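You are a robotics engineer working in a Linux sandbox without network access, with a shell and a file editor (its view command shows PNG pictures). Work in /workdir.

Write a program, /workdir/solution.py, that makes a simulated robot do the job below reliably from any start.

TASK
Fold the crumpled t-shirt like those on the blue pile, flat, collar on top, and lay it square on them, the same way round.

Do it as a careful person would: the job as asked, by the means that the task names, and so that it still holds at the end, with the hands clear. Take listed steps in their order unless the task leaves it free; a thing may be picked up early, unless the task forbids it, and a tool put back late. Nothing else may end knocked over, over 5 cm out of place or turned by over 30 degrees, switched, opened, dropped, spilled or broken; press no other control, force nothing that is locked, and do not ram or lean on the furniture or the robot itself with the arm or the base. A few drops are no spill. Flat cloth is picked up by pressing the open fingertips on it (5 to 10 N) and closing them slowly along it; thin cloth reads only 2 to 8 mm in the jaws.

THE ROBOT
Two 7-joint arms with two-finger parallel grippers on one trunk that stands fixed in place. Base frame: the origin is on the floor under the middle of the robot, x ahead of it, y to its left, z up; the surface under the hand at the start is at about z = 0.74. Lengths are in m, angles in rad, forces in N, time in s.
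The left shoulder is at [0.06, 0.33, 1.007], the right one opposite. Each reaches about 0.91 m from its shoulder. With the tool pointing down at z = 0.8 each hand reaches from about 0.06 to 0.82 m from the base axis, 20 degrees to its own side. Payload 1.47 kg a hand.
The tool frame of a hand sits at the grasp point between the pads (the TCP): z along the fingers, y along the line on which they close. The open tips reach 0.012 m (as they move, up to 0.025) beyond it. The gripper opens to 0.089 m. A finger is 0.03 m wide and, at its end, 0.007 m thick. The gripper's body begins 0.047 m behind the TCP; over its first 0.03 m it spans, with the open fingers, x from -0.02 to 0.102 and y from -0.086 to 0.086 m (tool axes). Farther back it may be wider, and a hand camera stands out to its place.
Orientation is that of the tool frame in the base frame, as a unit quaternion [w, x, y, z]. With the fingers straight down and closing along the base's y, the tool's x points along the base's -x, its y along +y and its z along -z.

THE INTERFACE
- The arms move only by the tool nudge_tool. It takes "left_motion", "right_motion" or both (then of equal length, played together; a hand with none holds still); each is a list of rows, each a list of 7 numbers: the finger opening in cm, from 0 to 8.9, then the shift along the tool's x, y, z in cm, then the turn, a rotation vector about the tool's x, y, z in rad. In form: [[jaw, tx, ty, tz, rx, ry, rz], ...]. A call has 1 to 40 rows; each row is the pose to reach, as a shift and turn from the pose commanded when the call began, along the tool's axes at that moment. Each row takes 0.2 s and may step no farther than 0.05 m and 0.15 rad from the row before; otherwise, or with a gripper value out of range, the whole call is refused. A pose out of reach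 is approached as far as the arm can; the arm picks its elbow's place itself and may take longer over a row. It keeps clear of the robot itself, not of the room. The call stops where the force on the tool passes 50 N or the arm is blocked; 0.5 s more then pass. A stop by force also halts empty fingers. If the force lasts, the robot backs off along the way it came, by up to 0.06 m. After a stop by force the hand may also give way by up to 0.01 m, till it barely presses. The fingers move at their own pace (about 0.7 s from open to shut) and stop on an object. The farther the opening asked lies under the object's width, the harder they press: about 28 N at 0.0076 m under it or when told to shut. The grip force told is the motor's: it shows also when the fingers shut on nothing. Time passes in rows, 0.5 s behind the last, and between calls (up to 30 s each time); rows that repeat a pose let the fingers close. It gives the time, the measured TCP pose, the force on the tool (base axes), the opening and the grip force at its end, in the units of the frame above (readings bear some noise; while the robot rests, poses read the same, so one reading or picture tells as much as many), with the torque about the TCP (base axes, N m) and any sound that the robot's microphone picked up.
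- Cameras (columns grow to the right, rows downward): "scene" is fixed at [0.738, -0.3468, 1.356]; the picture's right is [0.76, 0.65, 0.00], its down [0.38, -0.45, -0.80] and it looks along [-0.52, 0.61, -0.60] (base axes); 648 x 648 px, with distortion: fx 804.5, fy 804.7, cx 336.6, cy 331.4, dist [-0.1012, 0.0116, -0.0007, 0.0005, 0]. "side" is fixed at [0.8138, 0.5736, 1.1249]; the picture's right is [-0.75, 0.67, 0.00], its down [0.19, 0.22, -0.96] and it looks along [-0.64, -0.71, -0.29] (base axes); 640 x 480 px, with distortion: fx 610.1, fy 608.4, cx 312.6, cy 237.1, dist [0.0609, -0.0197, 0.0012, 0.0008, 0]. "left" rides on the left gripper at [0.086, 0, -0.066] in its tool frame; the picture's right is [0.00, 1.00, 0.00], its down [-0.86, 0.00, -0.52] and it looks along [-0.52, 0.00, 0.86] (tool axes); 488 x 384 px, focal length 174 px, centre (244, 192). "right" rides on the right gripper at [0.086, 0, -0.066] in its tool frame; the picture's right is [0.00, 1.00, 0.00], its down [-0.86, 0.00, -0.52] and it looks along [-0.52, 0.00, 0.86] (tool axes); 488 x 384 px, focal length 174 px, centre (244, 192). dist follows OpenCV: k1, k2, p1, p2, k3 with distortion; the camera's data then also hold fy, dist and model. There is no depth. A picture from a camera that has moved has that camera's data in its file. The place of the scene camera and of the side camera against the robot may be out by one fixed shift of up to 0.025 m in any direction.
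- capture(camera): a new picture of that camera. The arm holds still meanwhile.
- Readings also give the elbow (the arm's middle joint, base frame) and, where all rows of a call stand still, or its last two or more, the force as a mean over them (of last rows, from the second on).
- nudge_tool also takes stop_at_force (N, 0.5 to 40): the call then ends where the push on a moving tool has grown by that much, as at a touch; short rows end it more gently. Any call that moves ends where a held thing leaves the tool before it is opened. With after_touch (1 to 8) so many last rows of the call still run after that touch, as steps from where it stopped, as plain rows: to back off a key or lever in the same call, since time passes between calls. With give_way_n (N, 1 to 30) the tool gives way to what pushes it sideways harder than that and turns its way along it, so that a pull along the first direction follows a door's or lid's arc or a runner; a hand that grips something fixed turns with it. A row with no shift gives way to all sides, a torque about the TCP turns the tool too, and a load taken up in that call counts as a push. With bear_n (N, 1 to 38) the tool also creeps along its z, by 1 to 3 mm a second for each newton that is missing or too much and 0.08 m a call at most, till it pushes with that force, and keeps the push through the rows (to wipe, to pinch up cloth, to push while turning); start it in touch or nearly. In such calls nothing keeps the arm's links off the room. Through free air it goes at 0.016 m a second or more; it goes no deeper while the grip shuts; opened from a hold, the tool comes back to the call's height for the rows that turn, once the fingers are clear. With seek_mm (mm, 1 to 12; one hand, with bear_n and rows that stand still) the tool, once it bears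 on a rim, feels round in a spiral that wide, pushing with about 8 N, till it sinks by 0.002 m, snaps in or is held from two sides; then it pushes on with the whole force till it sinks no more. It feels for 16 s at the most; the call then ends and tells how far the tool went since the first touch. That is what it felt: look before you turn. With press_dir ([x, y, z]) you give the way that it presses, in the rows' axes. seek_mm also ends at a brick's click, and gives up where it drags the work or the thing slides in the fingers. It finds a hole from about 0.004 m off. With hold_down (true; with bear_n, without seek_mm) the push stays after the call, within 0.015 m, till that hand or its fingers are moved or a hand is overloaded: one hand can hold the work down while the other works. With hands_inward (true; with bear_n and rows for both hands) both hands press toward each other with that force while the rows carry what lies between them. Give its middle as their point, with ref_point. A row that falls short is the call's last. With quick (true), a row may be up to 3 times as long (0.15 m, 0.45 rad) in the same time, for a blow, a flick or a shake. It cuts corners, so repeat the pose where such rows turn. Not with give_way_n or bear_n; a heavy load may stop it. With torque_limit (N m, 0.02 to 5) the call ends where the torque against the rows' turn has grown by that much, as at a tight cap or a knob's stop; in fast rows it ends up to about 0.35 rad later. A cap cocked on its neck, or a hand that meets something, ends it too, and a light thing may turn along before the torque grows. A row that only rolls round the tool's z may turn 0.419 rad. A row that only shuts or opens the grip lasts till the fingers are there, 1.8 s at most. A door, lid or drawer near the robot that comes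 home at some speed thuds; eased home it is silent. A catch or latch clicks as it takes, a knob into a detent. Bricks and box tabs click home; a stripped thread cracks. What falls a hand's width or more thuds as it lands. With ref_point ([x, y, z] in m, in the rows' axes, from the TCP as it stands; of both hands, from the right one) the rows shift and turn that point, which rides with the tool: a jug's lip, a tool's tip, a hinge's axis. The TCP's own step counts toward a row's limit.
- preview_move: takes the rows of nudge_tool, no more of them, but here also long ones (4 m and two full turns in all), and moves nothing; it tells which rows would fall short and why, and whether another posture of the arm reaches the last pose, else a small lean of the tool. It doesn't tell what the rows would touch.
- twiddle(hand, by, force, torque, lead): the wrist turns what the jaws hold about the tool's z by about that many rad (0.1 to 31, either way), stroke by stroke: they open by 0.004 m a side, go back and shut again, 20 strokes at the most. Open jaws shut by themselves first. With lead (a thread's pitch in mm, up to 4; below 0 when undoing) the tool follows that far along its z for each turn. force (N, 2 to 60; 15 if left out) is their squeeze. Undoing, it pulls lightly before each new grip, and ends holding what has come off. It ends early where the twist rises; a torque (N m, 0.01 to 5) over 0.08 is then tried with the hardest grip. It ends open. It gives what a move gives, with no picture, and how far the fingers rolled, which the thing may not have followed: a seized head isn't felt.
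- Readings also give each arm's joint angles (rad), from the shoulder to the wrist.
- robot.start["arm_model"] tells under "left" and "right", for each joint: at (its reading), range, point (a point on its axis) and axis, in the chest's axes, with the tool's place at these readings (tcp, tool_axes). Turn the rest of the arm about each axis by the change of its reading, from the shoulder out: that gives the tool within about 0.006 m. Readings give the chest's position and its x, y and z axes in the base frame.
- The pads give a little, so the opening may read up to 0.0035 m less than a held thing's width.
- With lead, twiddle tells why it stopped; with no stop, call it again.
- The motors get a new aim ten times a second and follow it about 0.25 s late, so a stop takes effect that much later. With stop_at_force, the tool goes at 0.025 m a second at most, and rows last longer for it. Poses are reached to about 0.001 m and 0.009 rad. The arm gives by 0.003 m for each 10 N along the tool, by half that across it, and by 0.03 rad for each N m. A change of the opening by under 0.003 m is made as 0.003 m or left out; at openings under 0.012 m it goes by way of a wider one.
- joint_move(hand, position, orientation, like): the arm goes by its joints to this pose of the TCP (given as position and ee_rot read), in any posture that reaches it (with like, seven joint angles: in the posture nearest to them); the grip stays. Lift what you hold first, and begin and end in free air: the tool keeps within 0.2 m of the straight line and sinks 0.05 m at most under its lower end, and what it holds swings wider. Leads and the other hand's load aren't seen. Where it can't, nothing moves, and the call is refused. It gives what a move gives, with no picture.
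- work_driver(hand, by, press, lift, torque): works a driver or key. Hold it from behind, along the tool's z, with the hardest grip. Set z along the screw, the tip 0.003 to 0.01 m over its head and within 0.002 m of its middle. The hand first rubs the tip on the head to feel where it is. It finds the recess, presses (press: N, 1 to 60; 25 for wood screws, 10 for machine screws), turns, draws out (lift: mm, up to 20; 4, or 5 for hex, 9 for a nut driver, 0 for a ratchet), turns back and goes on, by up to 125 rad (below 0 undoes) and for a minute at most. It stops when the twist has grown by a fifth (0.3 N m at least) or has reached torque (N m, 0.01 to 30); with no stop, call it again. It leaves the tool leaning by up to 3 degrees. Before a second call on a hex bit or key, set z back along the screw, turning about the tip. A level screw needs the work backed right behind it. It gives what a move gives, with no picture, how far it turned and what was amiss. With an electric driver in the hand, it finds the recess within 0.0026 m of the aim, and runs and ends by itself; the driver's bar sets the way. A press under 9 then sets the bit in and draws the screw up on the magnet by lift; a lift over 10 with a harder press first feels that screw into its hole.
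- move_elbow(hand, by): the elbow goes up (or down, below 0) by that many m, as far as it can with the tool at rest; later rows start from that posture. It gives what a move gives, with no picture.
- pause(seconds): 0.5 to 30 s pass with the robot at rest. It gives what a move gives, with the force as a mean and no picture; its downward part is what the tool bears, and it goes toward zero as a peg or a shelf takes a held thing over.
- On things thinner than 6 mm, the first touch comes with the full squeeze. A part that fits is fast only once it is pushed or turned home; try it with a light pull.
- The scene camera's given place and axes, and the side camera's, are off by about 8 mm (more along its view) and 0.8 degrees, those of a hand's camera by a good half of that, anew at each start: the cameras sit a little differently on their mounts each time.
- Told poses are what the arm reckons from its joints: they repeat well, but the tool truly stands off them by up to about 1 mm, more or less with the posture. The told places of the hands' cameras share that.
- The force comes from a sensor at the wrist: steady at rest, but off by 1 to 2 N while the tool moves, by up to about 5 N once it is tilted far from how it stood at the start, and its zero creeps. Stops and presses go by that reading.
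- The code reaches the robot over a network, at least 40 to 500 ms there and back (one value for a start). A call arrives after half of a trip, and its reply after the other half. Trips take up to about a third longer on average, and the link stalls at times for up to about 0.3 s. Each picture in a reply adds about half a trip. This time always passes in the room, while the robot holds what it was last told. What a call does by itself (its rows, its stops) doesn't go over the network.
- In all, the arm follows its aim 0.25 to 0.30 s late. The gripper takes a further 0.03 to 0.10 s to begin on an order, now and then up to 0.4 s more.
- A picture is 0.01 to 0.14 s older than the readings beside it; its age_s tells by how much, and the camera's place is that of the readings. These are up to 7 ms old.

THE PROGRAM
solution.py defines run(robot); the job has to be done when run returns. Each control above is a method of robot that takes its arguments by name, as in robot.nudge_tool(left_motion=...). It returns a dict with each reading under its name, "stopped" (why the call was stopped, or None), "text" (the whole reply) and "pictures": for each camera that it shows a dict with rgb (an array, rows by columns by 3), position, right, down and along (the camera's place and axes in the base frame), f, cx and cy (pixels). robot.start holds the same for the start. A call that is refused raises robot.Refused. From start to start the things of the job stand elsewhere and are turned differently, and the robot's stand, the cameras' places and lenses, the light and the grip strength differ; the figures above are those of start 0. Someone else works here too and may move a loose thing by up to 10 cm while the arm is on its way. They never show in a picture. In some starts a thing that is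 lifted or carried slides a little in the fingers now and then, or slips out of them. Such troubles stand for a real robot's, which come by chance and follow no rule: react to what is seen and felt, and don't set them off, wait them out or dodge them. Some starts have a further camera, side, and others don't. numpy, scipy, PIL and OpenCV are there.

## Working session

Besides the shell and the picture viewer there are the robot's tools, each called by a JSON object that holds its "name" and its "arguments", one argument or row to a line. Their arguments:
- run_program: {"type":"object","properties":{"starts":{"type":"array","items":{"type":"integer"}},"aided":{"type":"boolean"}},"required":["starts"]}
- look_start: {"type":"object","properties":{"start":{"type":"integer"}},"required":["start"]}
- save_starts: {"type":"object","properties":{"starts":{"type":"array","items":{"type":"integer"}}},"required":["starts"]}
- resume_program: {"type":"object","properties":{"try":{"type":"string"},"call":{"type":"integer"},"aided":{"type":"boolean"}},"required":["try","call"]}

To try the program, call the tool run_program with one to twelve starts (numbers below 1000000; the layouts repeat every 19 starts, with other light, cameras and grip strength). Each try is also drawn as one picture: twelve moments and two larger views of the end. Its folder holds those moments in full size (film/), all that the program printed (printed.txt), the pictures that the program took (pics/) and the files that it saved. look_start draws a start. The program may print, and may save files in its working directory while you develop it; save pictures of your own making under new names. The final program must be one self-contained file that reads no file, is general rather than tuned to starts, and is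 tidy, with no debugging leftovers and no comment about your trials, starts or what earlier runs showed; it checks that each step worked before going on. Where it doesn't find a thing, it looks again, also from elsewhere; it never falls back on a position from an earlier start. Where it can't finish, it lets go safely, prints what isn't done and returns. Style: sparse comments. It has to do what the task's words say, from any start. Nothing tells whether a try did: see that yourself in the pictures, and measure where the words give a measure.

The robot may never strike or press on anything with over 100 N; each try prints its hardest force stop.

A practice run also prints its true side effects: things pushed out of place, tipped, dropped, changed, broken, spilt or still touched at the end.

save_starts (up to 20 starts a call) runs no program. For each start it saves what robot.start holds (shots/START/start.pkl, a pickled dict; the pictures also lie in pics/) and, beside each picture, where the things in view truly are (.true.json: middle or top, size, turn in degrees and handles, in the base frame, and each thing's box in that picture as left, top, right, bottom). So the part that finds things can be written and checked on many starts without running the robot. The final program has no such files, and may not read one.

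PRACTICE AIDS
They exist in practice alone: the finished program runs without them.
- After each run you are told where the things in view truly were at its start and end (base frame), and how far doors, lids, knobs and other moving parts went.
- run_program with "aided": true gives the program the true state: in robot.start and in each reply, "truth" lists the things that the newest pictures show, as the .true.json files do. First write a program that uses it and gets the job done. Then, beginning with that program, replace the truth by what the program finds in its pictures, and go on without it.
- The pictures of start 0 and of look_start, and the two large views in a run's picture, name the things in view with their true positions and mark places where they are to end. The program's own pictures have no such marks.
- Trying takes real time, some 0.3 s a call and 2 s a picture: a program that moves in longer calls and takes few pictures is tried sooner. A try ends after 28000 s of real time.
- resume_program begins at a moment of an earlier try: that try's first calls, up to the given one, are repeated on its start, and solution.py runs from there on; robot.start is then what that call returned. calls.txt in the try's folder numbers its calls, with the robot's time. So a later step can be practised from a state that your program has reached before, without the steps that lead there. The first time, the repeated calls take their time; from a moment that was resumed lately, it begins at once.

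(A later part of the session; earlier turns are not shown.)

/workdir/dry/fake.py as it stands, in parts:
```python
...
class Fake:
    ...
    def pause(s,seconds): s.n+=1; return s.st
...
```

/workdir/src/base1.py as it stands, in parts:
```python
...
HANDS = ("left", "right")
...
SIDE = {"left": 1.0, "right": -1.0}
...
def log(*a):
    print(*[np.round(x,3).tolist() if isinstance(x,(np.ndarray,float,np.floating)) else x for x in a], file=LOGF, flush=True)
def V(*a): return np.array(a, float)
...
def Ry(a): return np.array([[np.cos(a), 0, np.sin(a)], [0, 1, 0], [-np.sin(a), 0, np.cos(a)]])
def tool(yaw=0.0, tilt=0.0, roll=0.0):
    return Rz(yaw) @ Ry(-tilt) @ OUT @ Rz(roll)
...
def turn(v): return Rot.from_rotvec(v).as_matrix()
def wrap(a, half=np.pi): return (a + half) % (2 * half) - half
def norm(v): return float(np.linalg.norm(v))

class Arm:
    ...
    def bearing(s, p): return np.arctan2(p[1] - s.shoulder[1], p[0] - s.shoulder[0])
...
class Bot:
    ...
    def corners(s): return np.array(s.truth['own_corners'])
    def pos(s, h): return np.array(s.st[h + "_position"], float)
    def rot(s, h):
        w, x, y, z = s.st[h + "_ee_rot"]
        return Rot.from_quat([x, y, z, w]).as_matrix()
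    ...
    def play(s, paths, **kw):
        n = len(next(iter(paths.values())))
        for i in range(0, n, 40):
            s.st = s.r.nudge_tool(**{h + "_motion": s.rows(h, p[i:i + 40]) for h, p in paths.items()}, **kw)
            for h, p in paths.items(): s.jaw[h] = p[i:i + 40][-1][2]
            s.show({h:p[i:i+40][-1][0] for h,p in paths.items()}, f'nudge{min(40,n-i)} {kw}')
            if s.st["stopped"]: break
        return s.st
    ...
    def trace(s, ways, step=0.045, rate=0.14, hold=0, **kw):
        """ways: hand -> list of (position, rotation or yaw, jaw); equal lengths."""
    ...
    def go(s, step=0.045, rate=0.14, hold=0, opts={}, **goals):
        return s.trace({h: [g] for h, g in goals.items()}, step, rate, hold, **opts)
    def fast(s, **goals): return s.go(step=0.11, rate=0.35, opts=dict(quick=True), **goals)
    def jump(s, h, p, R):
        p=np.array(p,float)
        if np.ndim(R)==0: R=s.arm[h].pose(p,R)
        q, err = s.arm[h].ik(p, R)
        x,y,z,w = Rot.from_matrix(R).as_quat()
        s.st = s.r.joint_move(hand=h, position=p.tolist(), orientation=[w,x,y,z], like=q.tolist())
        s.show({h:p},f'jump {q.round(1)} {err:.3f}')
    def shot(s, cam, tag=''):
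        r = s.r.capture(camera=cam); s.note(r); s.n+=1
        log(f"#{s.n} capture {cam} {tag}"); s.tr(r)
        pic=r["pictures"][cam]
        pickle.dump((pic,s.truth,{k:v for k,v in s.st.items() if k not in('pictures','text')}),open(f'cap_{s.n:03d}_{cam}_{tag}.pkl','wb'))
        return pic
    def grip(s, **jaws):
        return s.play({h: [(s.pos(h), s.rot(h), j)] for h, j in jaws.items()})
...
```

View /workdir/viz/o.png

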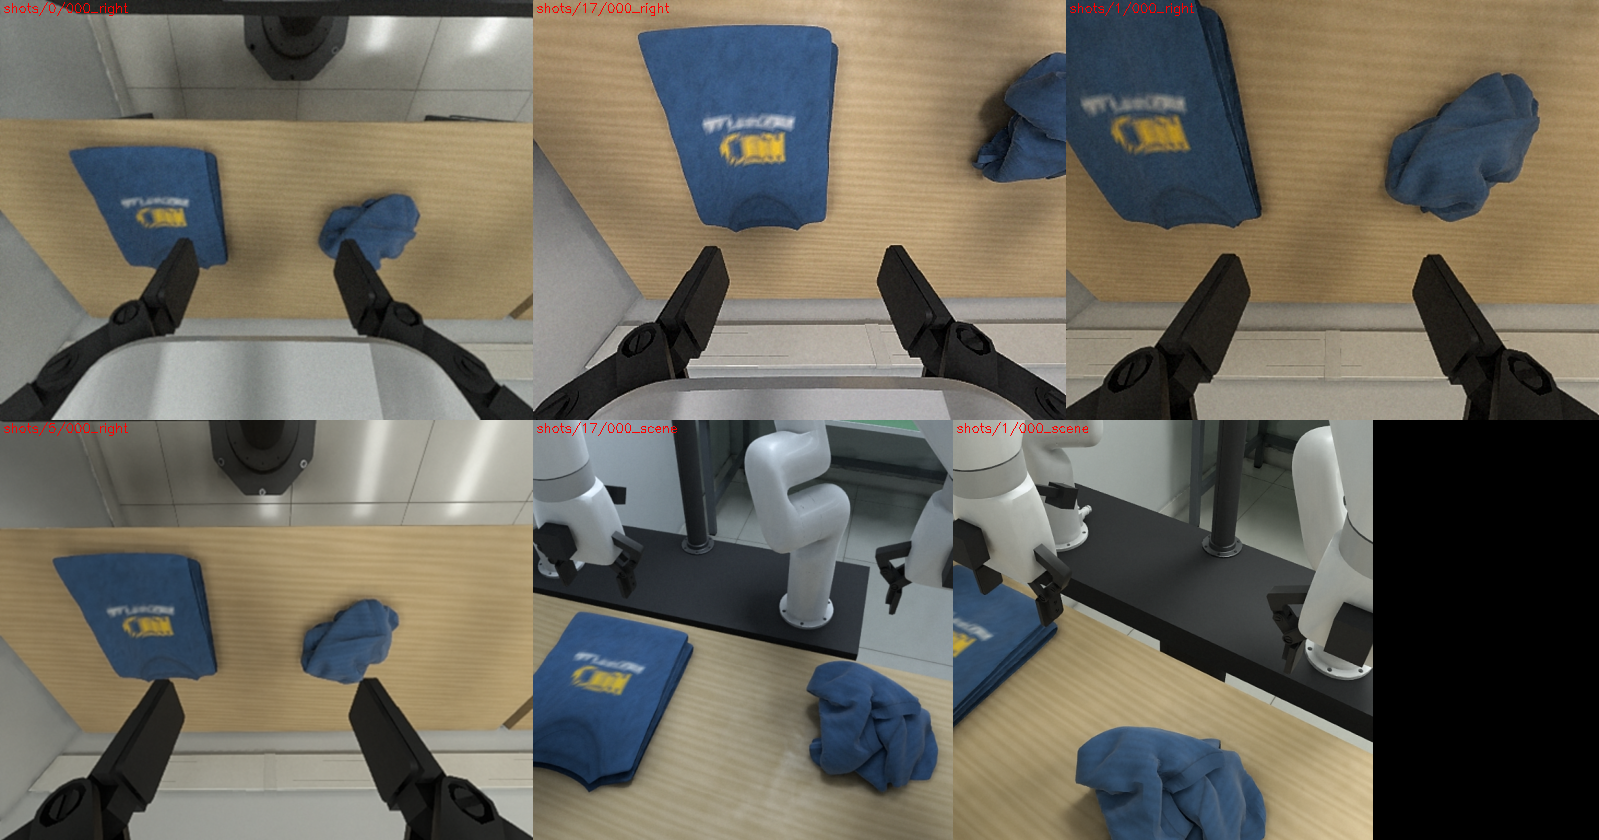

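```bash
cd /workdir; cat > src/exp2.py <<'E'

TOP=0.74
def stretch_of(arm,p,R):
    w=p-0.247*R[:,2]-arm.shoulder; a=w@R[:,2]
    return np.hypot(np.sqrt(max(w@w-a*a,0))-0.076,a)
def pinch_pose(arm,p,yaw):
    for dy in (0,0.2,0.4,0.6,0.8,1.0,1.2,1.4):
        y=yaw+np.clip(wrap(arm.bearing(p)-yaw),-dy,dy)
        for t in (0,0.1,-0.1,0.2,-0.2,0.3,-0.3,0.4,0.5,0.6):
            R=tool(y,t)
            if stretch_of(arm,p,R)<0.615: return R
    return tool(arm.bearing(p),0.7)
def pinch(b,spots,gap=4.0,bear=6,z=TOP):
    ways={}
    for h,(p,y) in spots.items():
        q=V(*p[:2],z+0.031); R=pinch_pose(b.arm[h],q,y); q[:2]-=0.015*R[:2,2]
        ways[h]=[(q+V(0,0,0.07),R,gap),(q,R,gap)]
    b.trace({h:[(V(*w[0][0][:2],max(0.93,w[0][0][2])),w[0][1],gap),w[0]] for h,w in ways.items()},0.11,0.35,quick=True,hold=1)
    b.trace({h:w[1:] for h,w in ways.items()},0.025)
    b.play({h:[(b.pos(h),b.rot(h),j) for j in (gap,gap,gap*.75,gap/2,gap/4,0)] for h in spots},bear_n=bear)
def project(pic,P):
    d=np.asarray(P,float)-np.asarray(pic['position']); z=d@np.asarray(pic['along'])
    return pic['cx']+pic['f']*(d@np.asarray(pic['right']))/z, pic['cy']+pic['f']*(d@np.asarray(pic['down']))/z, z
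RES=0.002
def blob(pic,near,z=0.748):
    X,Y=np.meshgrid(np.arange(0.1,1.1,RES),np.arange(-1.0,0.8,RES),indexing='ij')
    u,v,d=project(pic,np.stack([X,Y,np.full_like(X,z)],-1))
    im=cv2.GaussianBlur(pic['rgb'].astype('f4'),(0,0),0.7)+4
    s=np.log(im[...,2]/im[...,0])
    m=(cv2.remap(s,np.where(d>0.05,u,-9).astype('f4'),v.astype('f4'),cv2.INTER_LINEAR)>0.3).astype('u1')
    m=cv2.morphologyEx(m,cv2.MORPH_OPEN,np.ones((3,3),'u1'))
    cs=[c[:,0,::-1]*RES+V(0.1,-1.0) for c in cv2.findContours(m,cv2.RETR_EXTERNAL,cv2.CHAIN_APPROX_NONE)[0] if cv2.contourArea(c)>2000]
    if not cs: return None
    return min(cs,key=lambda c:norm(c.mean(0)-near[:2]))
def box(c,axis):
    (x,y),(w,h),a=cv2.minAreaRect((c*1000).astype('f4')); a=np.radians(a)
    a=axis+wrap(a-axis,np.pi/4); e=V(np.cos(a),np.sin(a)); n=V(-e[1],e[0])
    s,t=c@e,c@n
    return e,n,(s.min(),s.max()),tuple(np.percentile(t,[12,88]))
def rigid(src,dst):
    src,dst=np.array(src),np.array(dst)[:,:2]
    a,c=src-src.mean(0),dst-dst.mean(0)
    U,_,Wt=np.linalg.svd(c.T@a); M=U@Wt
    log('fit',np.linalg.det(M),np.linalg.norm(a@M.T-c,axis=1))
    return lambda u,v:(M@(V(u,v)-src.mean(0))+dst.mean(0))
def overview(b,tag,y=0.0):
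    b.fast(left=([0.42,y+0.2,1.28],tool(0,0.3)),right=([0.42,y-0.2,1.28],tool(0,0.3)))
    return b.shot('left',tag), b.shot('right',tag)
def look(b,tag,x,y,z=1.22):
    b.fast(left=([0.35,0.4,1.15],tool(0,0.0)),right=([x-0.1,y,z],tool(0,0.3)))
    return b.shot('right',tag)
def release(b,hands=HANDS,jaw=3.0):
    b.grip(**{h:jaw for h in hands})
    b.trace({h:[(b.pos(h)-0.04*b.rot(h)[:,2],),(b.pos(h)-0.04*b.rot(h)[:,2]+V(0,0,0.1),)] for h in hands},0.05)
def leaning(b,h,p,yaw,tip):
    """tip>0: fingers point to +x"""
    R=Ry(-tip)@tool(yaw)
    k=b.arm[h].bearing(p); ax=V(np.sin(k),-np.cos(k),0)
    for t in np.arange(0,1.6,0.04):
        Q=turn(ax*t)@R
        if stretch_of(b.arm[h],p,Q)<0.61: break
    return Q
def pair(b,yc,hw,path,yaw,**kw):
    W={h:[] for h in HANDS}
    for x,z,tip in path:
        for h in HANDS:
            p=V(x,yc+SIDE[h]*hw,TOP+z); W[h].append((p,leaning(b,h,p,yaw[h],tip),0))
    b.trace(W,**kw)
def solo(b,path,**kw):
    b.trace({'right':[(V(x,y,TOP+z),leaning(b,'right',V(x,y,TOP+z),yaw,tip),0) for x,y,z,yaw,tip in path]},**kw)
def swing(b,c1,a1,z,yaw1,n=6):
    """both hands up and round to a new middle and bearing, keeping their distance"""
    L,R=b.pos('left'),b.pos('right'); c0=(L+R)/2; hw=norm(L-R)/2; a0=np.arctan2(*(L-R)[1::-1])
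    W={h:[] for h in HANDS}
    y0={h:np.arctan2(-b.rot(h)[0,1]*-1,b.rot(h)[1,1]*-1) for h in HANDS}
    for u in np.arange(1,n+1)/n:
        w=np.clip((u-0.3)/0.7,0,1)
        c=c0+(V(*c1,0)-c0)*w; c[2]=c0[2]+(TOP+z-c0[2])*min(1,u/0.7); a=a0+wrap(a1-a0)*w
        for h in HANDS:
            p=c+SIDE[h]*hw*V(np.cos(a),np.sin(a),0)
            W[h].append((p,leaning(b,h,p,y0[h]+wrap(yaw1[h]-y0[h])*w,0),0))
    b.trace(W)
    return hw
def run(robot):
    b=Bot(robot)
    sid=int(os.getcwd().split('start')[-1]) if 'start' in os.getcwd() else robot.sid
    v=(sid//19)%12; log('variant',v)
    px,py=0.504,-0.674; x0=px-0.225
    C=b.corners(); c=np.array(b.truth['centre'])
    tip=C[2]+0.015*(c-C[2])/norm(c-C[2])
    b.jump('left',[tip[0],tip[1],0.95],0.0)
    b.jump('right',[0.5,-0.45,1.05],tool(1.4,1.45))
    pinch(b,{'left':(tip,0.0)})
    b.go(left=([0.5,0.0,1.05],-0.3))
    b.fast(left=([0.52,0.08,1.66],-0.5))
    robot.pause(seconds=1.0); b.n+=1
    b.shot('right','hangS')
    p=b.corners()[0]+V(0,0,0.025); R=tool(1.4,1.45); d=R[:,2]
    b.fast(right=(p-0.13*d,R,8.9))
    b.shot('right','near')
    p=b.corners()[0]+V(0,0,0.025)
    b.go(right=(p+0.01*d,R),step=0.03)
    b.grip(right=0)
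    IN={'left':-np.pi/2,'right':np.pi/2}
    hw=0.385
    pair(b,0,0.33,[(0.42,0.56,0)],IN)
    pair(b,0,hw,[(x0+0.02,0.50,0),(x0+0.04,0.46,0),(x0+0.17,0.38,0),(x0+0.29,0.27,0),(x0+0.39,0.16,0),(x0+0.46,0.08,0),(x0+0.50,0.045,0)],IN)
    release(b,jaw=5)
    overview(b,'diag')
    C=b.corners(); N=b.truth['neck']
    f=rigid([(0,0.022),(0.363,0.18),(0.235,0.68)],[N,C[3],C[0]])
    top=f(0.192,0.083) if v%2==0 else f(0.342,0.183)
    hem=C[0][:2]+0.025*(f(0.1,0.4)-C[0][:2])/norm(f(0.1,0.4)-C[0][:2])
    a=np.arctan2(*(top-hem)[::-1])
    pinch(b,{'left':(top,a-np.pi),'right':(hem,a)})
    hang=0.57 if v%2==0 else 0.68
    a1=np.pi/2 if v%2==0 else np.pi/2+0.24
    hw=swing(b,(0.72,-0.08),np.pi/2,hang+0.03,IN)
    b.shot('left','side')
    xe=x0+0.03
    pair(b,-0.08,hw+0.004,[(xe+dx,z,t) for dx,z,t in ((0.50,hang,0),(0.33,hang*0.72,0),(0.18,hang*0.42,0),(0.07,0.12,0.2),(0,0.04,0.5))],IN)
    release(b)
    overview(b,'flat',-0.05)
    C=b.corners(); N=b.truth['neck']
    f=rigid([(0,0.022),(-0.235,0.68),(0.235,0.68),(-0.363,0.18)],[N,C[1],C[0],C[2]])
    top,hem=f(-0.14,0.058),f(-0.14,0.658)
    a=np.arctan2(*(top-hem)[::-1])
    pinch(b,{'left':(top,a-np.pi),'right':(hem,a)})
    xf=x0+0.07; yc=-0.17
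    hw=swing(b,(xf+0.34,yc),np.pi/2,0.55,IN)
    b.shot('left','ridge')
    over=(0.03,0.06,0.09)[v%3]
    pair(b,yc,hw+0.004,[(xf+0.30,0.50,0),(xf-over,0.30,0),(xf+0.01,0.28,0),(xf+0.15,0.15,0),(xf+0.24,0.07,-0.3),(xf+0.286,0.04,-0.5)],IN)
    release(b)
    pic=look(b,'strip',xf+0.14,yc,1.28)
    c=blob(pic,V(xf+0.14,yc))
    if c is None: e,n,S,T=V(0,1),V(-1,0),(yc-0.33,yc+0.35),(-xf-0.286,-xf)
    else: e,n,S,T=box(c[c[:,1]>py+0.15],np.pi/2)
    log('strip',e,np.array(S),np.array(T))
    a=np.arctan2(e[1],e[0]); g=lambda vv,w:e*(S[1]-vv)+n*((T[0]+T[1])/2+w*(T[1]-T[0])/2)
    Z={'left':-np.pi/2,'right':-np.pi/2}; xn=px-0.186; yq=-0.30
    def onto(yaw):
        solo(b,[(xn+0.42,py,0.44,yaw,0),(xn+0.26,py,0.33,yaw,0),(xn+0.13,py,0.20,yaw,0),(xn+0.04,py,0.11,yaw,0.3),(xn,py,0.085,yaw,0.6)])
    if v in (2,3):
        y=a-np.pi/2 if v==2 else a
        pinch(b,{'right':(g(0.372,0),y)},gap=4 if v==2 else 6,z=TOP+0.004)
        p=b.pos('right'); solo(b,[(p[0],p[1],0.46,y,0),(xn+0.3,py+0.1,0.48,y-np.pi/2,0)])
        b.shot('left','hang1'); b.shot('right','hang1')
        onto(y-np.pi/2); release(b,['right'])
    elif v in (10,11):
        y=a-np.pi/2
        pinch(b,{'right':(g(0.055,0),y)},gap=4,z=TOP+0.004)
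        p=b.pos('right'); solo(b,[(p[0],p[1]-0.3,0.5,y,0),(p[0],p[1]-0.45,0.72,y,0),(xn+0.3,py+0.1,0.74,y-np.pi/2,0)])
        b.shot('left','hang1'); b.shot('right','hang1'); y=-np.pi/2
        solo(b,[(xn+0.36,py,0.68,y,0),(xn-0.04,py,0.37,y,0),(xn+0.01,py,0.35,y,0),(xn+0.18,py,0.22,y,0),(xn+0.317,py,0.085,y,0)])
        release(b,['right'])
    else:
        if v in (4,5,8):
            pinch(b,{'left':(g(0.06,0.84),a-np.pi/2),'right':(g(0.06,-0.84),a-np.pi/2)},z=TOP+0.003)
            hw=swing(b,(xn+0.3,yq+0.1),np.pi/2,0.68,Z)
            b.shot('left','hang2')
            pair(b,yq,hw+0.003,[(xn+0.34,0.63,0),(xn-0.04,0.33,0),(xn+0.01,0.31,0),(xn+0.17,0.17,0),(xn+0.312,0.045,0)],Z)
        else:
            pinch(b,{'left':(g(0.372,0.84),a-np.pi/2),'right':(g(0.372,-0.84),a-np.pi/2)},z=TOP+0.003)
            hw=swing(b,(xn+0.34,yq+0.1),np.pi/2,0.42,Z)
            b.shot('left','hang2')
            pair(b,yq,hw+0.003,[(xn+0.40,0.39,0),(xn+0.26,0.29,0),(xn+0.13,0.16,0),(xn+0.04,0.07,0.3),(xn,0.045,0.6)],Z)
        release(b)
        pic=look(b,'pack',px,yq-0.1)
        c=blob(pic,V(px,yq),0.755)
        if c is None: e,n,S,T=V(1,0),V(0,1),(xn,xn+0.372),(yq-0.143,yq+0.143)
        else: e,n,S,T=box(c[c[:,1]>py+0.17],0.0)
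        log('pack',e,np.array(S),np.array(T)); a=np.arctan2(e[1],e[0])
        if v in (0,1,9):
            y=a-np.pi/2 if v!=1 else a
            pinch(b,{'right':(e*(S[0]+0.018)+n*np.mean(T),y)},gap=5,z=TOP+0.006)
            p=b.pos('right'); solo(b,[(p[0]+0.2,p[1],0.3,y,0),(p[0]+0.3,p[1],0.46,y,0),(xn+0.36,py+0.1,0.46,y,0)])
            b.shot('left','hang1'); b.shot('right','hang1')
            onto(y); release(b,['right'])
        else:
            lift={4:0.10,5:0.17,6:0.13,7:0.22,8:0.30}[v]
            pinch(b,{'right':(e*np.mean(S)+n*(T[0]+0.018),a)},gap=5,z=TOP+0.006)
            p=b.pos('right'); ye=py-0.135
            solo(b,[(p[0],p[1]+lift*0.3,lift,0,0),(px,ye+lift*0.8,lift+0.02,0,0),(px,ye,0.09,0,0)],step=0.035)
            release(b,['right'])
    look(b,'end',px,py+0.05,1.15)
    log(time.time()%100000)
E
cat src/base1.py src/exp2.py > solution.py
cd dry; python3 - <<'E'
import sys; sys.path.insert(0,'/workdir'); sys.path.insert(0,'/workdir/dry')
import solution, fake, numpy as np
print(solution.tool(0.5)[:,1], np.arctan2(solution.tool(0.5)[0,1],-solution.tool(0.5)[1,1]))
class F(fake.Fake):
    def capture(s,camera):
        s.n+=1; s.k=getattr(s,'k',0)+1
        T={1:([[.567,.073,.916],[.567,0,1.155],[.54,.07,1.675],[.5,.07,1.0]],[0,0,0]),
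           3:([[.78,-.40,.74],[.55,-.06,.74],[.77,.38,.74],[.33,-.12,.74]],[.47,.23,.74]),
           6:([[.31,-.39,.74],[.76,-.40,.74],[.88,.10,.74],[.4,.1,.74]],[.52,.26,.74])}
        if s.k in T: s.T=T[s.k]
        r=dict(s.st); r['truth']=[dict(name='blue t-shirt',own_corners=s.T[0],neck=s.T[1],lies_open=0,top_z=0)]
        p=dict(s.start['pictures']['right']); p['rgb']=p['rgb']*0; r['pictures']={camera:p}
        s.st=dict(s.st); s.st.pop('truth',None)
        return r
for v in range(12):
    f=F(14,solution.Arm); f.sid=14+19*(12+v); solution.run(f); print(v,f.sid,f.st['time'])
E
```

```text
[ 0.47942554 -0.87758256  0.        ] 0.5
call 26 unreachable left [0.31 0.21 0.78] 0.064 [-0.6 -0.6  1.   3.1 -0.9 -0.3 -0.1]
call 26 unreachable right [ 0.34 -0.37  0.81] 0.081 [-0.1 -0.6 -0.   3.1  0.3  0.1 -2. ]
call 26 unreachable right [ 0.31 -0.37  0.78] 0.286 [ 0.1 -1.9  0.3  3.1  0.3  1.3 -1.7]
call 27 unreachable left [0.31 0.21 0.78] 0.064 [-0.6 -0.6  1.   3.1 -0.9 -0.3 -0.1]
call 27 unreachable right [ 0.31 -0.37  0.78] 0.335 [ 0.7 -1.9  1.3  3.1  1.   1.5 -1.4]
call 28 unreachable left [0.29 0.21 0.82] 0.151 [ 0.7 -1.  -0.3  3.1 -0.9  0.5 -0.3]
call 28 unreachable left [0.29 0.21 0.87] 0.11 [ 0.7 -1.2 -0.2  3.1 -0.7  0.8 -0.5]
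call 28 unreachable left [0.29 0.21 0.92] 0.043 [ 0.7 -1.2 -0.1  3.1 -0.5  0.9 -0.6]
call 28 unreachable right [ 0.29 -0.37  0.82] 0.225 [ 3.  -1.9  0.6  3.1  0.   3.   0.9]
call 28 unreachable right [ 0.29 -0.37  0.87] 0.184 [ 3.  -1.9  0.2  3.   0.1  3.   1.4]
call 28 unreachable right [ 0.29 -0.37  0.92] 0.129 [ 3.  -1.9  0.1  2.9  0.1  3.   1.5]
call 29 unreachable right [ 0.32 -0.35  0.99] 0.062 [ 3.  -1.9  0.1  2.6 -0.4  3.   1.2]
call 29 unreachable right [ 0.34 -0.32  1.06] 0.008 [ 2.9 -1.9 -0.   2.4 -1.   3.   0.9]
call 32 unreachable right [ 0.67 -0.37  0.84] 0.118 [ 2.6 -1.9 -0.6  1.6 -2.4  2.3 -1.2]
call 32 unreachable right [ 0.67 -0.37  0.84] 0.109 [ 2.6 -1.9 -0.6  1.6 -2.4  2.3 -1.2]
call 33 unreachable right [ 0.67 -0.37  0.82] 0.089 [ 2.5 -1.9 -0.8  1.5 -2.2  2.2 -1.2]
call 33 unreachable right [ 0.67 -0.37  0.79] 0.067 [ 2.4 -1.9 -0.9  1.5 -2.1  2.1 -1.1]
call 33 unreachable right [ 0.67 -0.37  0.77] 0.051 [ 2.3 -1.9 -1.   1.5 -2.1  2.  -1.1]
call 34 unreachable right [ 0.67 -0.37  0.77] 0.051 [ 2.3 -1.9 -1.   1.5 -2.1  2.  -1.1]
call 34 unreachable right [ 0.67 -0.37  0.77] 0.051 [ 2.3 -1.9 -1.   1.5 -2.1  2.  -1.1]
call 34 unreachable right [ 0.67 -0.37  0.77] 0.051 [ 2.3 -1.9 -1.   1.5 -2.1  2.  -1.1]
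call 34 unreachable right [ 0.67 -0.37  0.77] 0.051 [ 2.3 -1.9 -1.   1.5 -2.1  2.  -1.1]
call 34 unreachable right [ 0.67 -0.37  0.77] 0.051 [ 2.3 -1.9 -1.   1.5 -2.1  2.  -1.1]
call 34 unreachable right [ 0.67 -0.37  0.77] 0.051 [ 2.3 -1.9 -1.   1.5 -2.1  2.  -1.1]
call 35 unreachable right [ 0.67 -0.37  0.81] 0.079 [ 2.4 -1.9 -0.8  1.5 -2.2  2.2 -1.1]
call 35 unreachable right [ 0.67 -0.37  0.86] 0.106 [ 2.6 -1.9 -0.5  1.5 -2.4  2.4 -1.2]
call 35 unreachable right [ 0.67 -0.37  0.9 ] 0.088 [ 2.8 -1.9 -0.3  1.5 -2.7  2.5 -1.4]
call 35 unreachable right [ 0.67 -0.38  0.94] 0.021 [ 3.  -1.9 -0.1  1.4 -3.   2.6 -1.5]
call 35 unreachable right [ 0.67 -0.38  0.98] 0.004 [ 3.  -1.8 -0.1  1.3 -3.   2.6 -1.6]
call 35 unreachable right [ 0.67 -0.38  1.03] 0.005 [ 3.  -1.7 -0.1  1.2 -3.   2.6 -1.6]
call 37 unreachable right [ 0.49 -0.47  1.14] 0.011 [ 2.8 -1.7  0.   1.9 -2.9  3.  -1.7]
call 37 unreachable right [ 0.45 -0.47  1.12] 0.054 [ 2.7 -1.8  0.   2.  -2.7  3.  -1.5]
call 37 unreachable right [ 0.42 -0.47  1.1 ] 0.014 [ 2.5 -1.8 -0.   1.9 -1.7  3.  -0.7]
call 37 unreachable right [ 0.33 -0.47  1.03] 0.022 [ 2.3 -1.9 -0.1  2.1 -0.9  3.  -0.1]
call 37 unreachable right [ 0.37 -0.47  1.01] 0.054 [ 2.3 -1.9 -0.1  2.1 -1.3  3.  -0.4]
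call 37 unreachable right [ 0.4  -0.47  0.98] 0.089 [ 2.3 -1.9 -0.3  2.2 -1.5  2.9 -0.7]
call 37 unreachable right [ 0.44 -0.47  0.95] 0.048 [ 1.9 -1.9 -0.7  2.2 -1.6  2.6 -0.9]
call 37 unreachable right [ 0.47 -0.47  0.92] 0.022 [ 1.8 -1.9 -0.8  2.1 -1.6  2.4 -0.9]
call 37 unreachable right [ 0.5  -0.47  0.89] 0.017 [ 1.8 -1.9 -1.   2.1 -1.7  2.3 -1. ]
call 37 unreachable right [ 0.53 -0.47  0.86] 0.031 [ 2.  -1.9 -0.9  1.9 -1.8  2.4 -1.1]
call 37 unreachable right [ 0.56 -0.47  0.83] 0.062 [ 2.2 -1.9 -0.8  1.7 -2.   2.5 -1.2]
call 37 unreachable right [ 0.6  -0.47  0.8 ] 0.106 [ 2.5 -1.9 -0.6  1.4 -2.4  2.6 -1.4]
call 37 unreachable right [ 0.64 -0.47  0.78] 0.114 [ 2.7 -1.9 -0.3  1.2 -2.9  2.5 -1.6]
call 38 unreachable right [ 0.64 -0.47  0.78] 0.114 [ 2.7 -1.9 -0.3  1.2 -2.9  2.5 -1.6]
call 39 unreachable right [ 0.65 -0.47  0.82] 0.005 [ 2.8 -1.9 -0.2  1.  -3.   2.5 -1.7]
call 40 unreachable right [ 0.54 -0.35  1.06] 0.017 [ 3.  -1.8  0.   1.6 -2.6  3.  -0.6]
call 40 unreachable right [ 0.49 -0.29  1.14] 0.007 [ 3.  -1.7 -0.   1.6 -2.   3.   0.4]
call 42 unreachable right [ 0.46 -0.18  1.17] 0.004 [ 3.  -1.5 -0.3  1.7 -1.7  2.8  1.3]
call 42 unreachable right [ 0.5  -0.18  1.11] 0.006 [ 3.  -1.7 -0.3  1.7 -1.9  2.8  1.2]
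call 42 unreachable right [ 0.53 -0.18  1.05] 0.01 [ 3.  -1.8 -0.4  1.8 -2.1  2.7  1. ]
call 42 unreachable right [ 0.57 -0.19  1.  ] 0.01 [ 3.  -1.9 -0.4  1.7 -2.2  2.7  0.9]
call 42 unreachable right [ 0.61 -0.19  0.94] 0.042 [ 3.  -1.9 -0.5  1.7 -2.3  2.6  0.8]
call 42 unreachable right [ 0.61 -0.19  0.84] 0.058 [ 2.6 -1.9 -0.9  1.7 -2.1  2.2  0.9]
call 42 unreachable right [ 0.61 -0.19  0.84] 0.052 [ 2.6 -1.9 -0.9  1.7 -2.   2.2  0.9]
call 43 unreachable right [ 0.61 -0.19  0.82] 0.038 [ 2.6 -1.9 -1.   1.7 -2.   2.1  0.9]
call 43 unreachable right [ 0.61 -0.19  0.8 ] 0.027 [ 2.5 -1.9 -1.1  1.7 -2.   2.1  0.9]
call 43 unreachable right [ 0.61 -0.19  0.77] 0.02 [ 2.5 -1.9 -1.2  1.7 -1.9  2.   0.9]
call 44 unreachable right [ 0.61 -0.19  0.77] 0.02 [ 2.5 -1.9 -1.2  1.7 -1.9  2.   0.9]
call 44 unreachable right [ 0.61 -0.19  0.77] 0.02 [ 2.5 -1.9 -1.2  1.7 -1.9  2.   0.9]
call 44 unreachable right [ 0.61 -0.19  0.77] 0.02 [ 2.5 -1.9 -1.2  1.7 -1.9  2.   0.9]
call 44 unreachable right [ 0.61 -0.19  0.77] 0.02 [ 2.5 -1.9 -1.2  1.7 -1.9  2.   0.9]
call 44 unreachable right [ 0.61 -0.19  0.77] 0.02 [ 2.5 -1.9 -1.2  1.7 -1.9  2.   0.9]
call 44 unreachable right [ 0.61 -0.19  0.77] 0.02 [ 2.5 -1.9 -1.2  1.7 -1.9  2.   0.9]
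call 45 unreachable right [ 0.61 -0.19  0.82] 0.036 [ 2.6 -1.9 -1.   1.7 -2.   2.1  0.9]
call 45 unreachable right [ 0.61 -0.19  0.86] 0.066 [ 2.7 -1.9 -0.8  1.7 -2.1  2.3  0.9]
call 45 unreachable right [ 0.62 -0.2   0.91] 0.07 [ 2.9 -1.9 -0.5  1.7 -2.3  2.5  0.8]
call 45 unreachable right [ 0.62 -0.2   0.95] 0.015 [ 3.  -1.9 -0.4  1.6 -2.4  2.6  0.8]
call 45 unreachable right [ 0.63 -0.22  0.99] 0.02 [ 3.  -1.9 -0.4  1.5 -2.4  2.6  0.8]
call 45 unreachable right [ 0.64 -0.23  1.02] 0.023 [ 3.  -1.7 -0.3  1.3 -2.4  2.6  0.9]
call 45 unreachable right [ 0.65 -0.25  1.06] 0.026 [ 3.  -1.6 -0.3  1.2 -2.5  2.6  1. ]
call 45 unreachable right [ 0.65 -0.26  1.09] 0.022 [ 3.  -1.6 -0.3  1.2 -2.5  2.6  1. ]
call 45 unreachable right [ 0.66 -0.27  1.11] 0.02 [ 3.  -1.5 -0.3  1.2 -2.6  2.6  1.1]
call 45 unreachable right [ 0.66 -0.28  1.14] 0.018 [ 3.  -1.5 -0.3  1.2 -2.6  2.5  1.2]
call 45 unreachable right [ 0.66 -0.29  1.15] 0.017 [ 3.  -1.5 -0.2  1.2 -2.6  2.5  1.3]
call 45 unreachable right [ 0.66 -0.3   1.15] 0.015 [ 3.  -1.5 -0.2  1.2 -2.7  2.5  1.4]
call 45 unreachable right [ 0.66 -0.31  1.16] 0.014 [ 3.  -1.5 -0.2  1.2 -2.7  2.5  1.5]
call 45 unreachable right [ 0.66 -0.31  1.16] 0.014 [ 3.  -1.5 -0.2  1.1 -2.7  2.5  1.6]
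call 45 unreachable right [ 0.66 -0.32  1.16] 0.015 [ 3.  -1.5 -0.2  1.1 -2.7  2.6  1.7]
call 45 unreachable right [ 0.66 -0.32  1.16] 0.015 [ 3.  -1.4 -0.2  1.1 -2.7  2.6  1.8]
call 47 unreachable right [ 0.54 -0.42  0.99] 0.068 [ 2.9 -1.9 -0.   1.9 -2.9  3.   1.5]
call 47 unreachable right [ 0.51 -0.42  0.96] 0.148 [ 2.9 -1.9 -0.   2.1 -2.8  3.   1.6]
call 47 unreachable right [ 0.48 -0.42  0.93] 0.212 [ 2.8 -1.9 -0.   2.3 -2.4  3.   2. ]
call 47 unreachable right [ 0.45 -0.42  0.9 ] 0.073 [ 1.9 -1.9 -0.8  2.3 -1.6  2.4  2.4]
call 50 unreachable right [ 0.31 -0.42  0.97] 0.004 [-1.2 -0.6  0.2  2.7 -2.3 -0.9  3. ]
call 50 unreachable right [ 0.33 -0.42  1.02] 0.005 [-1.2 -0.6  0.3  2.4 -2.5 -1.1  3. ]
call 50 unreachable right [ 0.35 -0.41  1.07] 0.007 [-1.1 -0.5  0.3  2.2 -2.6 -1.1  3. ]
call 50 unreachable right [ 0.37 -0.41  1.12] 0.013 [-0.9 -0.3  0.3  1.9 -2.8 -1.3  3. ]
call 50 unreachable right [ 0.39 -0.4   1.17] 0.014 [-0.5 -0.2  0.1  1.6 -3.  -1.4  3. ]
call 50 unreachable right [ 0.4  -0.4   1.22] 0.036 [-0.3 -0.   0.   1.3 -3.  -1.6  2.9]
call 52 unreachable right [ 0.39 -0.38  1.16] 0.065 [-0.8 -0.2  0.5  1.6 -3.  -1.4  3. ]
call 52 unreachable right [ 0.38 -0.36  1.11] 0.004 [-1.7 -0.6  1.   1.9 -2.6 -1.5  3. ]
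call 52 unreachable right [ 0.36 -0.34  1.05] 0.013 [-1.9 -1.   0.9  2.1 -2.3 -1.6  3. ]
call 52 unreachable right [ 0.35 -0.32  0.99] 0.075 [-1.9 -1.2  1.   2.3 -2.2 -1.6  3. ]
call 52 unreachable right [ 0.34 -0.3   0.94] 0.149 [-2.  -1.4  1.   2.4 -2.1 -1.6  3. ]
call 52 unreachable right [ 0.34 -0.3   0.85] 0.133 [-1.9 -1.5  1.3  2.5 -1.8 -1.6  3. ]
call 52 unreachable right [ 0.34 -0.3   0.85] 0.133 [-1.9 -1.5  1.3  2.5 -1.8 -1.6  3. ]
call 53 unreachable right [ 0.34 -0.3   0.82] 0.128 [-1.9 -1.6  1.4  2.6 -1.8 -1.6  3. ]
call 53 unreachable right [ 0.34 -0.3   0.8 ] 0.124 [-1.9 -1.6  1.4  2.6 -1.7 -1.6  3. ]
call 53 unreachable right [ 0.34 -0.3   0.78] 0.122 [-1.9 -1.6  1.5  2.6 -1.6 -1.6  3. ]
call 54 unreachable right [ 0.34 -0.3   0.78] 0.122 [-1.9 -1.6  1.5  2.6 -1.6 -1.6  3. ]
call 54 unreachable right [ 0.34 -0.3   0.78] 0.122 [-1.9 -1.6  1.5  2.6 -1.6 -1.6  3. ]
call 54 unreachable right [ 0.34 -0.3   0.78] 0.122 [-1.9 -1.6  1.5  2.6 -1.6 -1.6  3. ]
call 54 unreachable right [ 0.34 -0.3   0.78] 0.122 [-1.9 -1.6  1.5  2.6 -1.6 -1.6  3. ]
call 54 unreachable right [ 0.34 -0.3   0.78] 0.122 [-1.9 -1.6  1.5  2.6 -1.6 -1.6  3. ]
call 54 unreachable right [ 0.34 -0.3   0.78] 0.122 [-1.9 -1.6  1.5  2.6 -1.6 -1.6  3. ]
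call 55 unreachable right [ 0.36 -0.3   0.81] 0.141 [-1.9 -1.5  1.4  2.5 -1.7 -1.6  3. ]
call 55 unreachable right [ 0.39 -0.3   0.85] 0.165 [-2.  -1.5  1.3  2.3 -1.8 -1.6  3. ]
call 55 unreachable right [ 0.42 -0.3   0.88] 0.192 [-2.1 -1.5  1.3  2.2 -1.9 -1.6  3. ]
call 55 unreachable right [ 0.44 -0.3   0.92] 0.225 [-2.2 -1.4  1.2  2.  -1.9 -1.6  3. ]
call 55 unreachable right [ 0.47 -0.3   0.95] 0.263 [-2.3 -1.4  1.2  1.8 -1.9 -1.6  3. ]
call 55 unreachable right [ 0.5  -0.3   0.99] 0.307 [-2.4 -1.3  1.2  1.5 -1.9 -1.6  3. ]
call 55 unreachable right [ 0.52 -0.3   1.02] 0.354 [-2.5 -1.3  1.1  1.3 -1.9 -1.6  3. ]
call 55 unreachable right [ 0.55 -0.3   1.06] 0.383 [-2.5 -1.2  1.1  1.1 -1.9 -1.6  3. ]
call 55 unreachable right [ 0.57 -0.3   1.1 ] 0.398 [-2.6 -1.2  1.1  1.  -1.9 -1.6  3. ]
call 55 unreachable right [ 0.6  -0.3   1.13] 0.408 [-2.6 -1.1  1.   0.9 -1.8 -1.6  3. ]
call 55 unreachable right [ 0.62 -0.3   1.17] 0.416 [-2.6 -1.1  1.   0.9 -1.8 -1.6  3. ]
call 55 unreachable right [ 0.64 -0.31  1.2 ] 0.414 [-2.6 -1.   1.   0.8 -1.7 -1.6  3. ]
call 55 unreachable right [ 0.64 -0.36  1.2 ] 0.389 [-2.7 -1.   1.   0.8 -1.7 -1.6  3. ]
call 55 unreachable right [ 0.65 -0.4   1.2 ] 0.366 [-2.8 -1.   1.1  0.8 -1.7 -1.6  3. ]
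call 55 unreachable right [ 0.66 -0.44  1.2 ] 0.344 [-2.9 -1.   1.1  0.8 -1.6 -1.6  3. ]
call 55 unreachable right [ 0.66 -0.49  1.2 ] 0.325 [-3.  -1.   1.2  0.8 -1.6 -1.6  3. ]
call 55 unreachable right [ 0.67 -0.53  1.2 ] 0.314 [-3.  -1.   1.2  0.8 -1.6 -1.6  3. ]
call 55 unreachable right [ 0.68 -0.57  1.2 ] 0.313 [-3.  -1.   1.3  0.8 -1.5 -1.5  3. ]
call 58 unreachable right [ 0.7  -0.61  1.19] 0.305 [-3.  -1.   1.3  0.9 -1.5 -1.4  3. ]
call 58 unreachable right [ 0.72 -0.65  1.18] 0.295 [-3.  -1.   1.4  0.9 -1.5 -1.2  3. ]
call 58 unreachable right [ 0.73 -0.67  1.17] 0.295 [-3.  -1.   1.5  0.9 -1.5 -1.1  3. ]
call 58 unreachable right [ 0.7  -0.67  1.15] 0.311 [-3.  -1.   1.4  0.9 -1.5 -1.3  3. ]
call 58 unreachable right [ 0.67 -0.67  1.13] 0.325 [-3.  -1.   1.4  0.9 -1.6 -1.4  3. ]
call 58 unreachable right [ 0.64 -0.67  1.11] 0.335 [-3.  -1.1  1.4  0.9 -1.6 -1.6  3. ]
call 58 unreachable right [ 0.6  -0.67  1.09] 0.337 [-3.  -1.1  1.4  0.9 -1.7 -1.6  3. ]
call 58 unreachable right [ 0.57 -0.67  1.07] 0.337 [-3.  -1.1  1.4  0.9 -1.8 -1.6  3. ]
call 58 unreachable right [ 0.54 -0.67  1.03] 0.31 [-3.  -1.1  1.4  1.  -1.8 -1.6  3. ]
call 58 unreachable right [ 0.51 -0.67  1.  ] 0.277 [-3.  -1.2  1.5  1.1 -1.9 -1.6  3. ]
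call 58 unreachable right [ 0.48 -0.67  0.97] 0.239 [-3.  -1.2  1.5  1.2 -1.9 -1.6  3. ]
call 58 unreachable right [ 0.45 -0.67  0.94] 0.197 [-3.  -1.2  1.5  1.3 -1.9 -1.6  3. ]
call 58 unreachable right [ 0.42 -0.67  0.91] 0.13 [-3.  -1.2  1.5  1.6 -1.8 -1.6  3. ]
call 58 unreachable right [ 0.38 -0.67  0.88] 0.106 [-3.  -1.2  1.5  1.8 -1.7 -1.6  2.8]
call 58 unreachable right [ 0.35 -0.67  0.85] 0.114 [-3.  -1.3  1.6  2.1 -1.6 -1.6  2.6]
call 58 unreachable right [ 0.34 -0.67  0.84] 0.137 [-3.  -1.2  1.6  2.2 -1.5 -1.6  2.4]
call 58 unreachable right [ 0.32 -0.67  0.82] 0.173 [-3.  -1.2  1.7  2.3 -1.4 -1.6  2.2]
call 59 unreachable right [ 0.32 -0.67  0.82] 0.173 [-3.  -1.2  1.7  2.3 -1.4 -1.6  2.2]
call 60 unreachable right [ 0.3  -0.67  0.86] 0.18 [-3.  -1.   1.7  2.4 -1.6 -1.6  2.2]
call 60 unreachable right [ 0.3  -0.67  0.91] 0.167 [-3.  -0.9  1.6  2.3 -1.7 -1.6  2.3]
call 60 unreachable right [ 0.3  -0.67  0.96] 0.145 [-3.  -0.7  1.5  2.2 -1.8 -1.5  2.4]
call 61 unreachable right [ 0.32 -0.66  1.  ] 0.114 [-3.  -0.7  1.5  2.  -1.9 -1.5  2.3]
call 61 unreachable right [ 0.34 -0.65  1.03] 0.093 [-3.  -0.7  1.5  1.8 -2.  -1.6  2.2]
call 61 unreachable right [ 0.36 -0.64  1.07] 0.079 [-3.  -0.6  1.5  1.7 -2.1 -1.6  2.1]
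call 61 unreachable right [ 0.38 -0.63  1.11] 0.081 [-3.  -0.6  1.6  1.4 -2.2 -1.6  2. ]
call 61 unreachable right [ 0.4  -0.62  1.15] 0.104 [-3.  -0.6  1.7  1.2 -2.2 -1.6  1.9]
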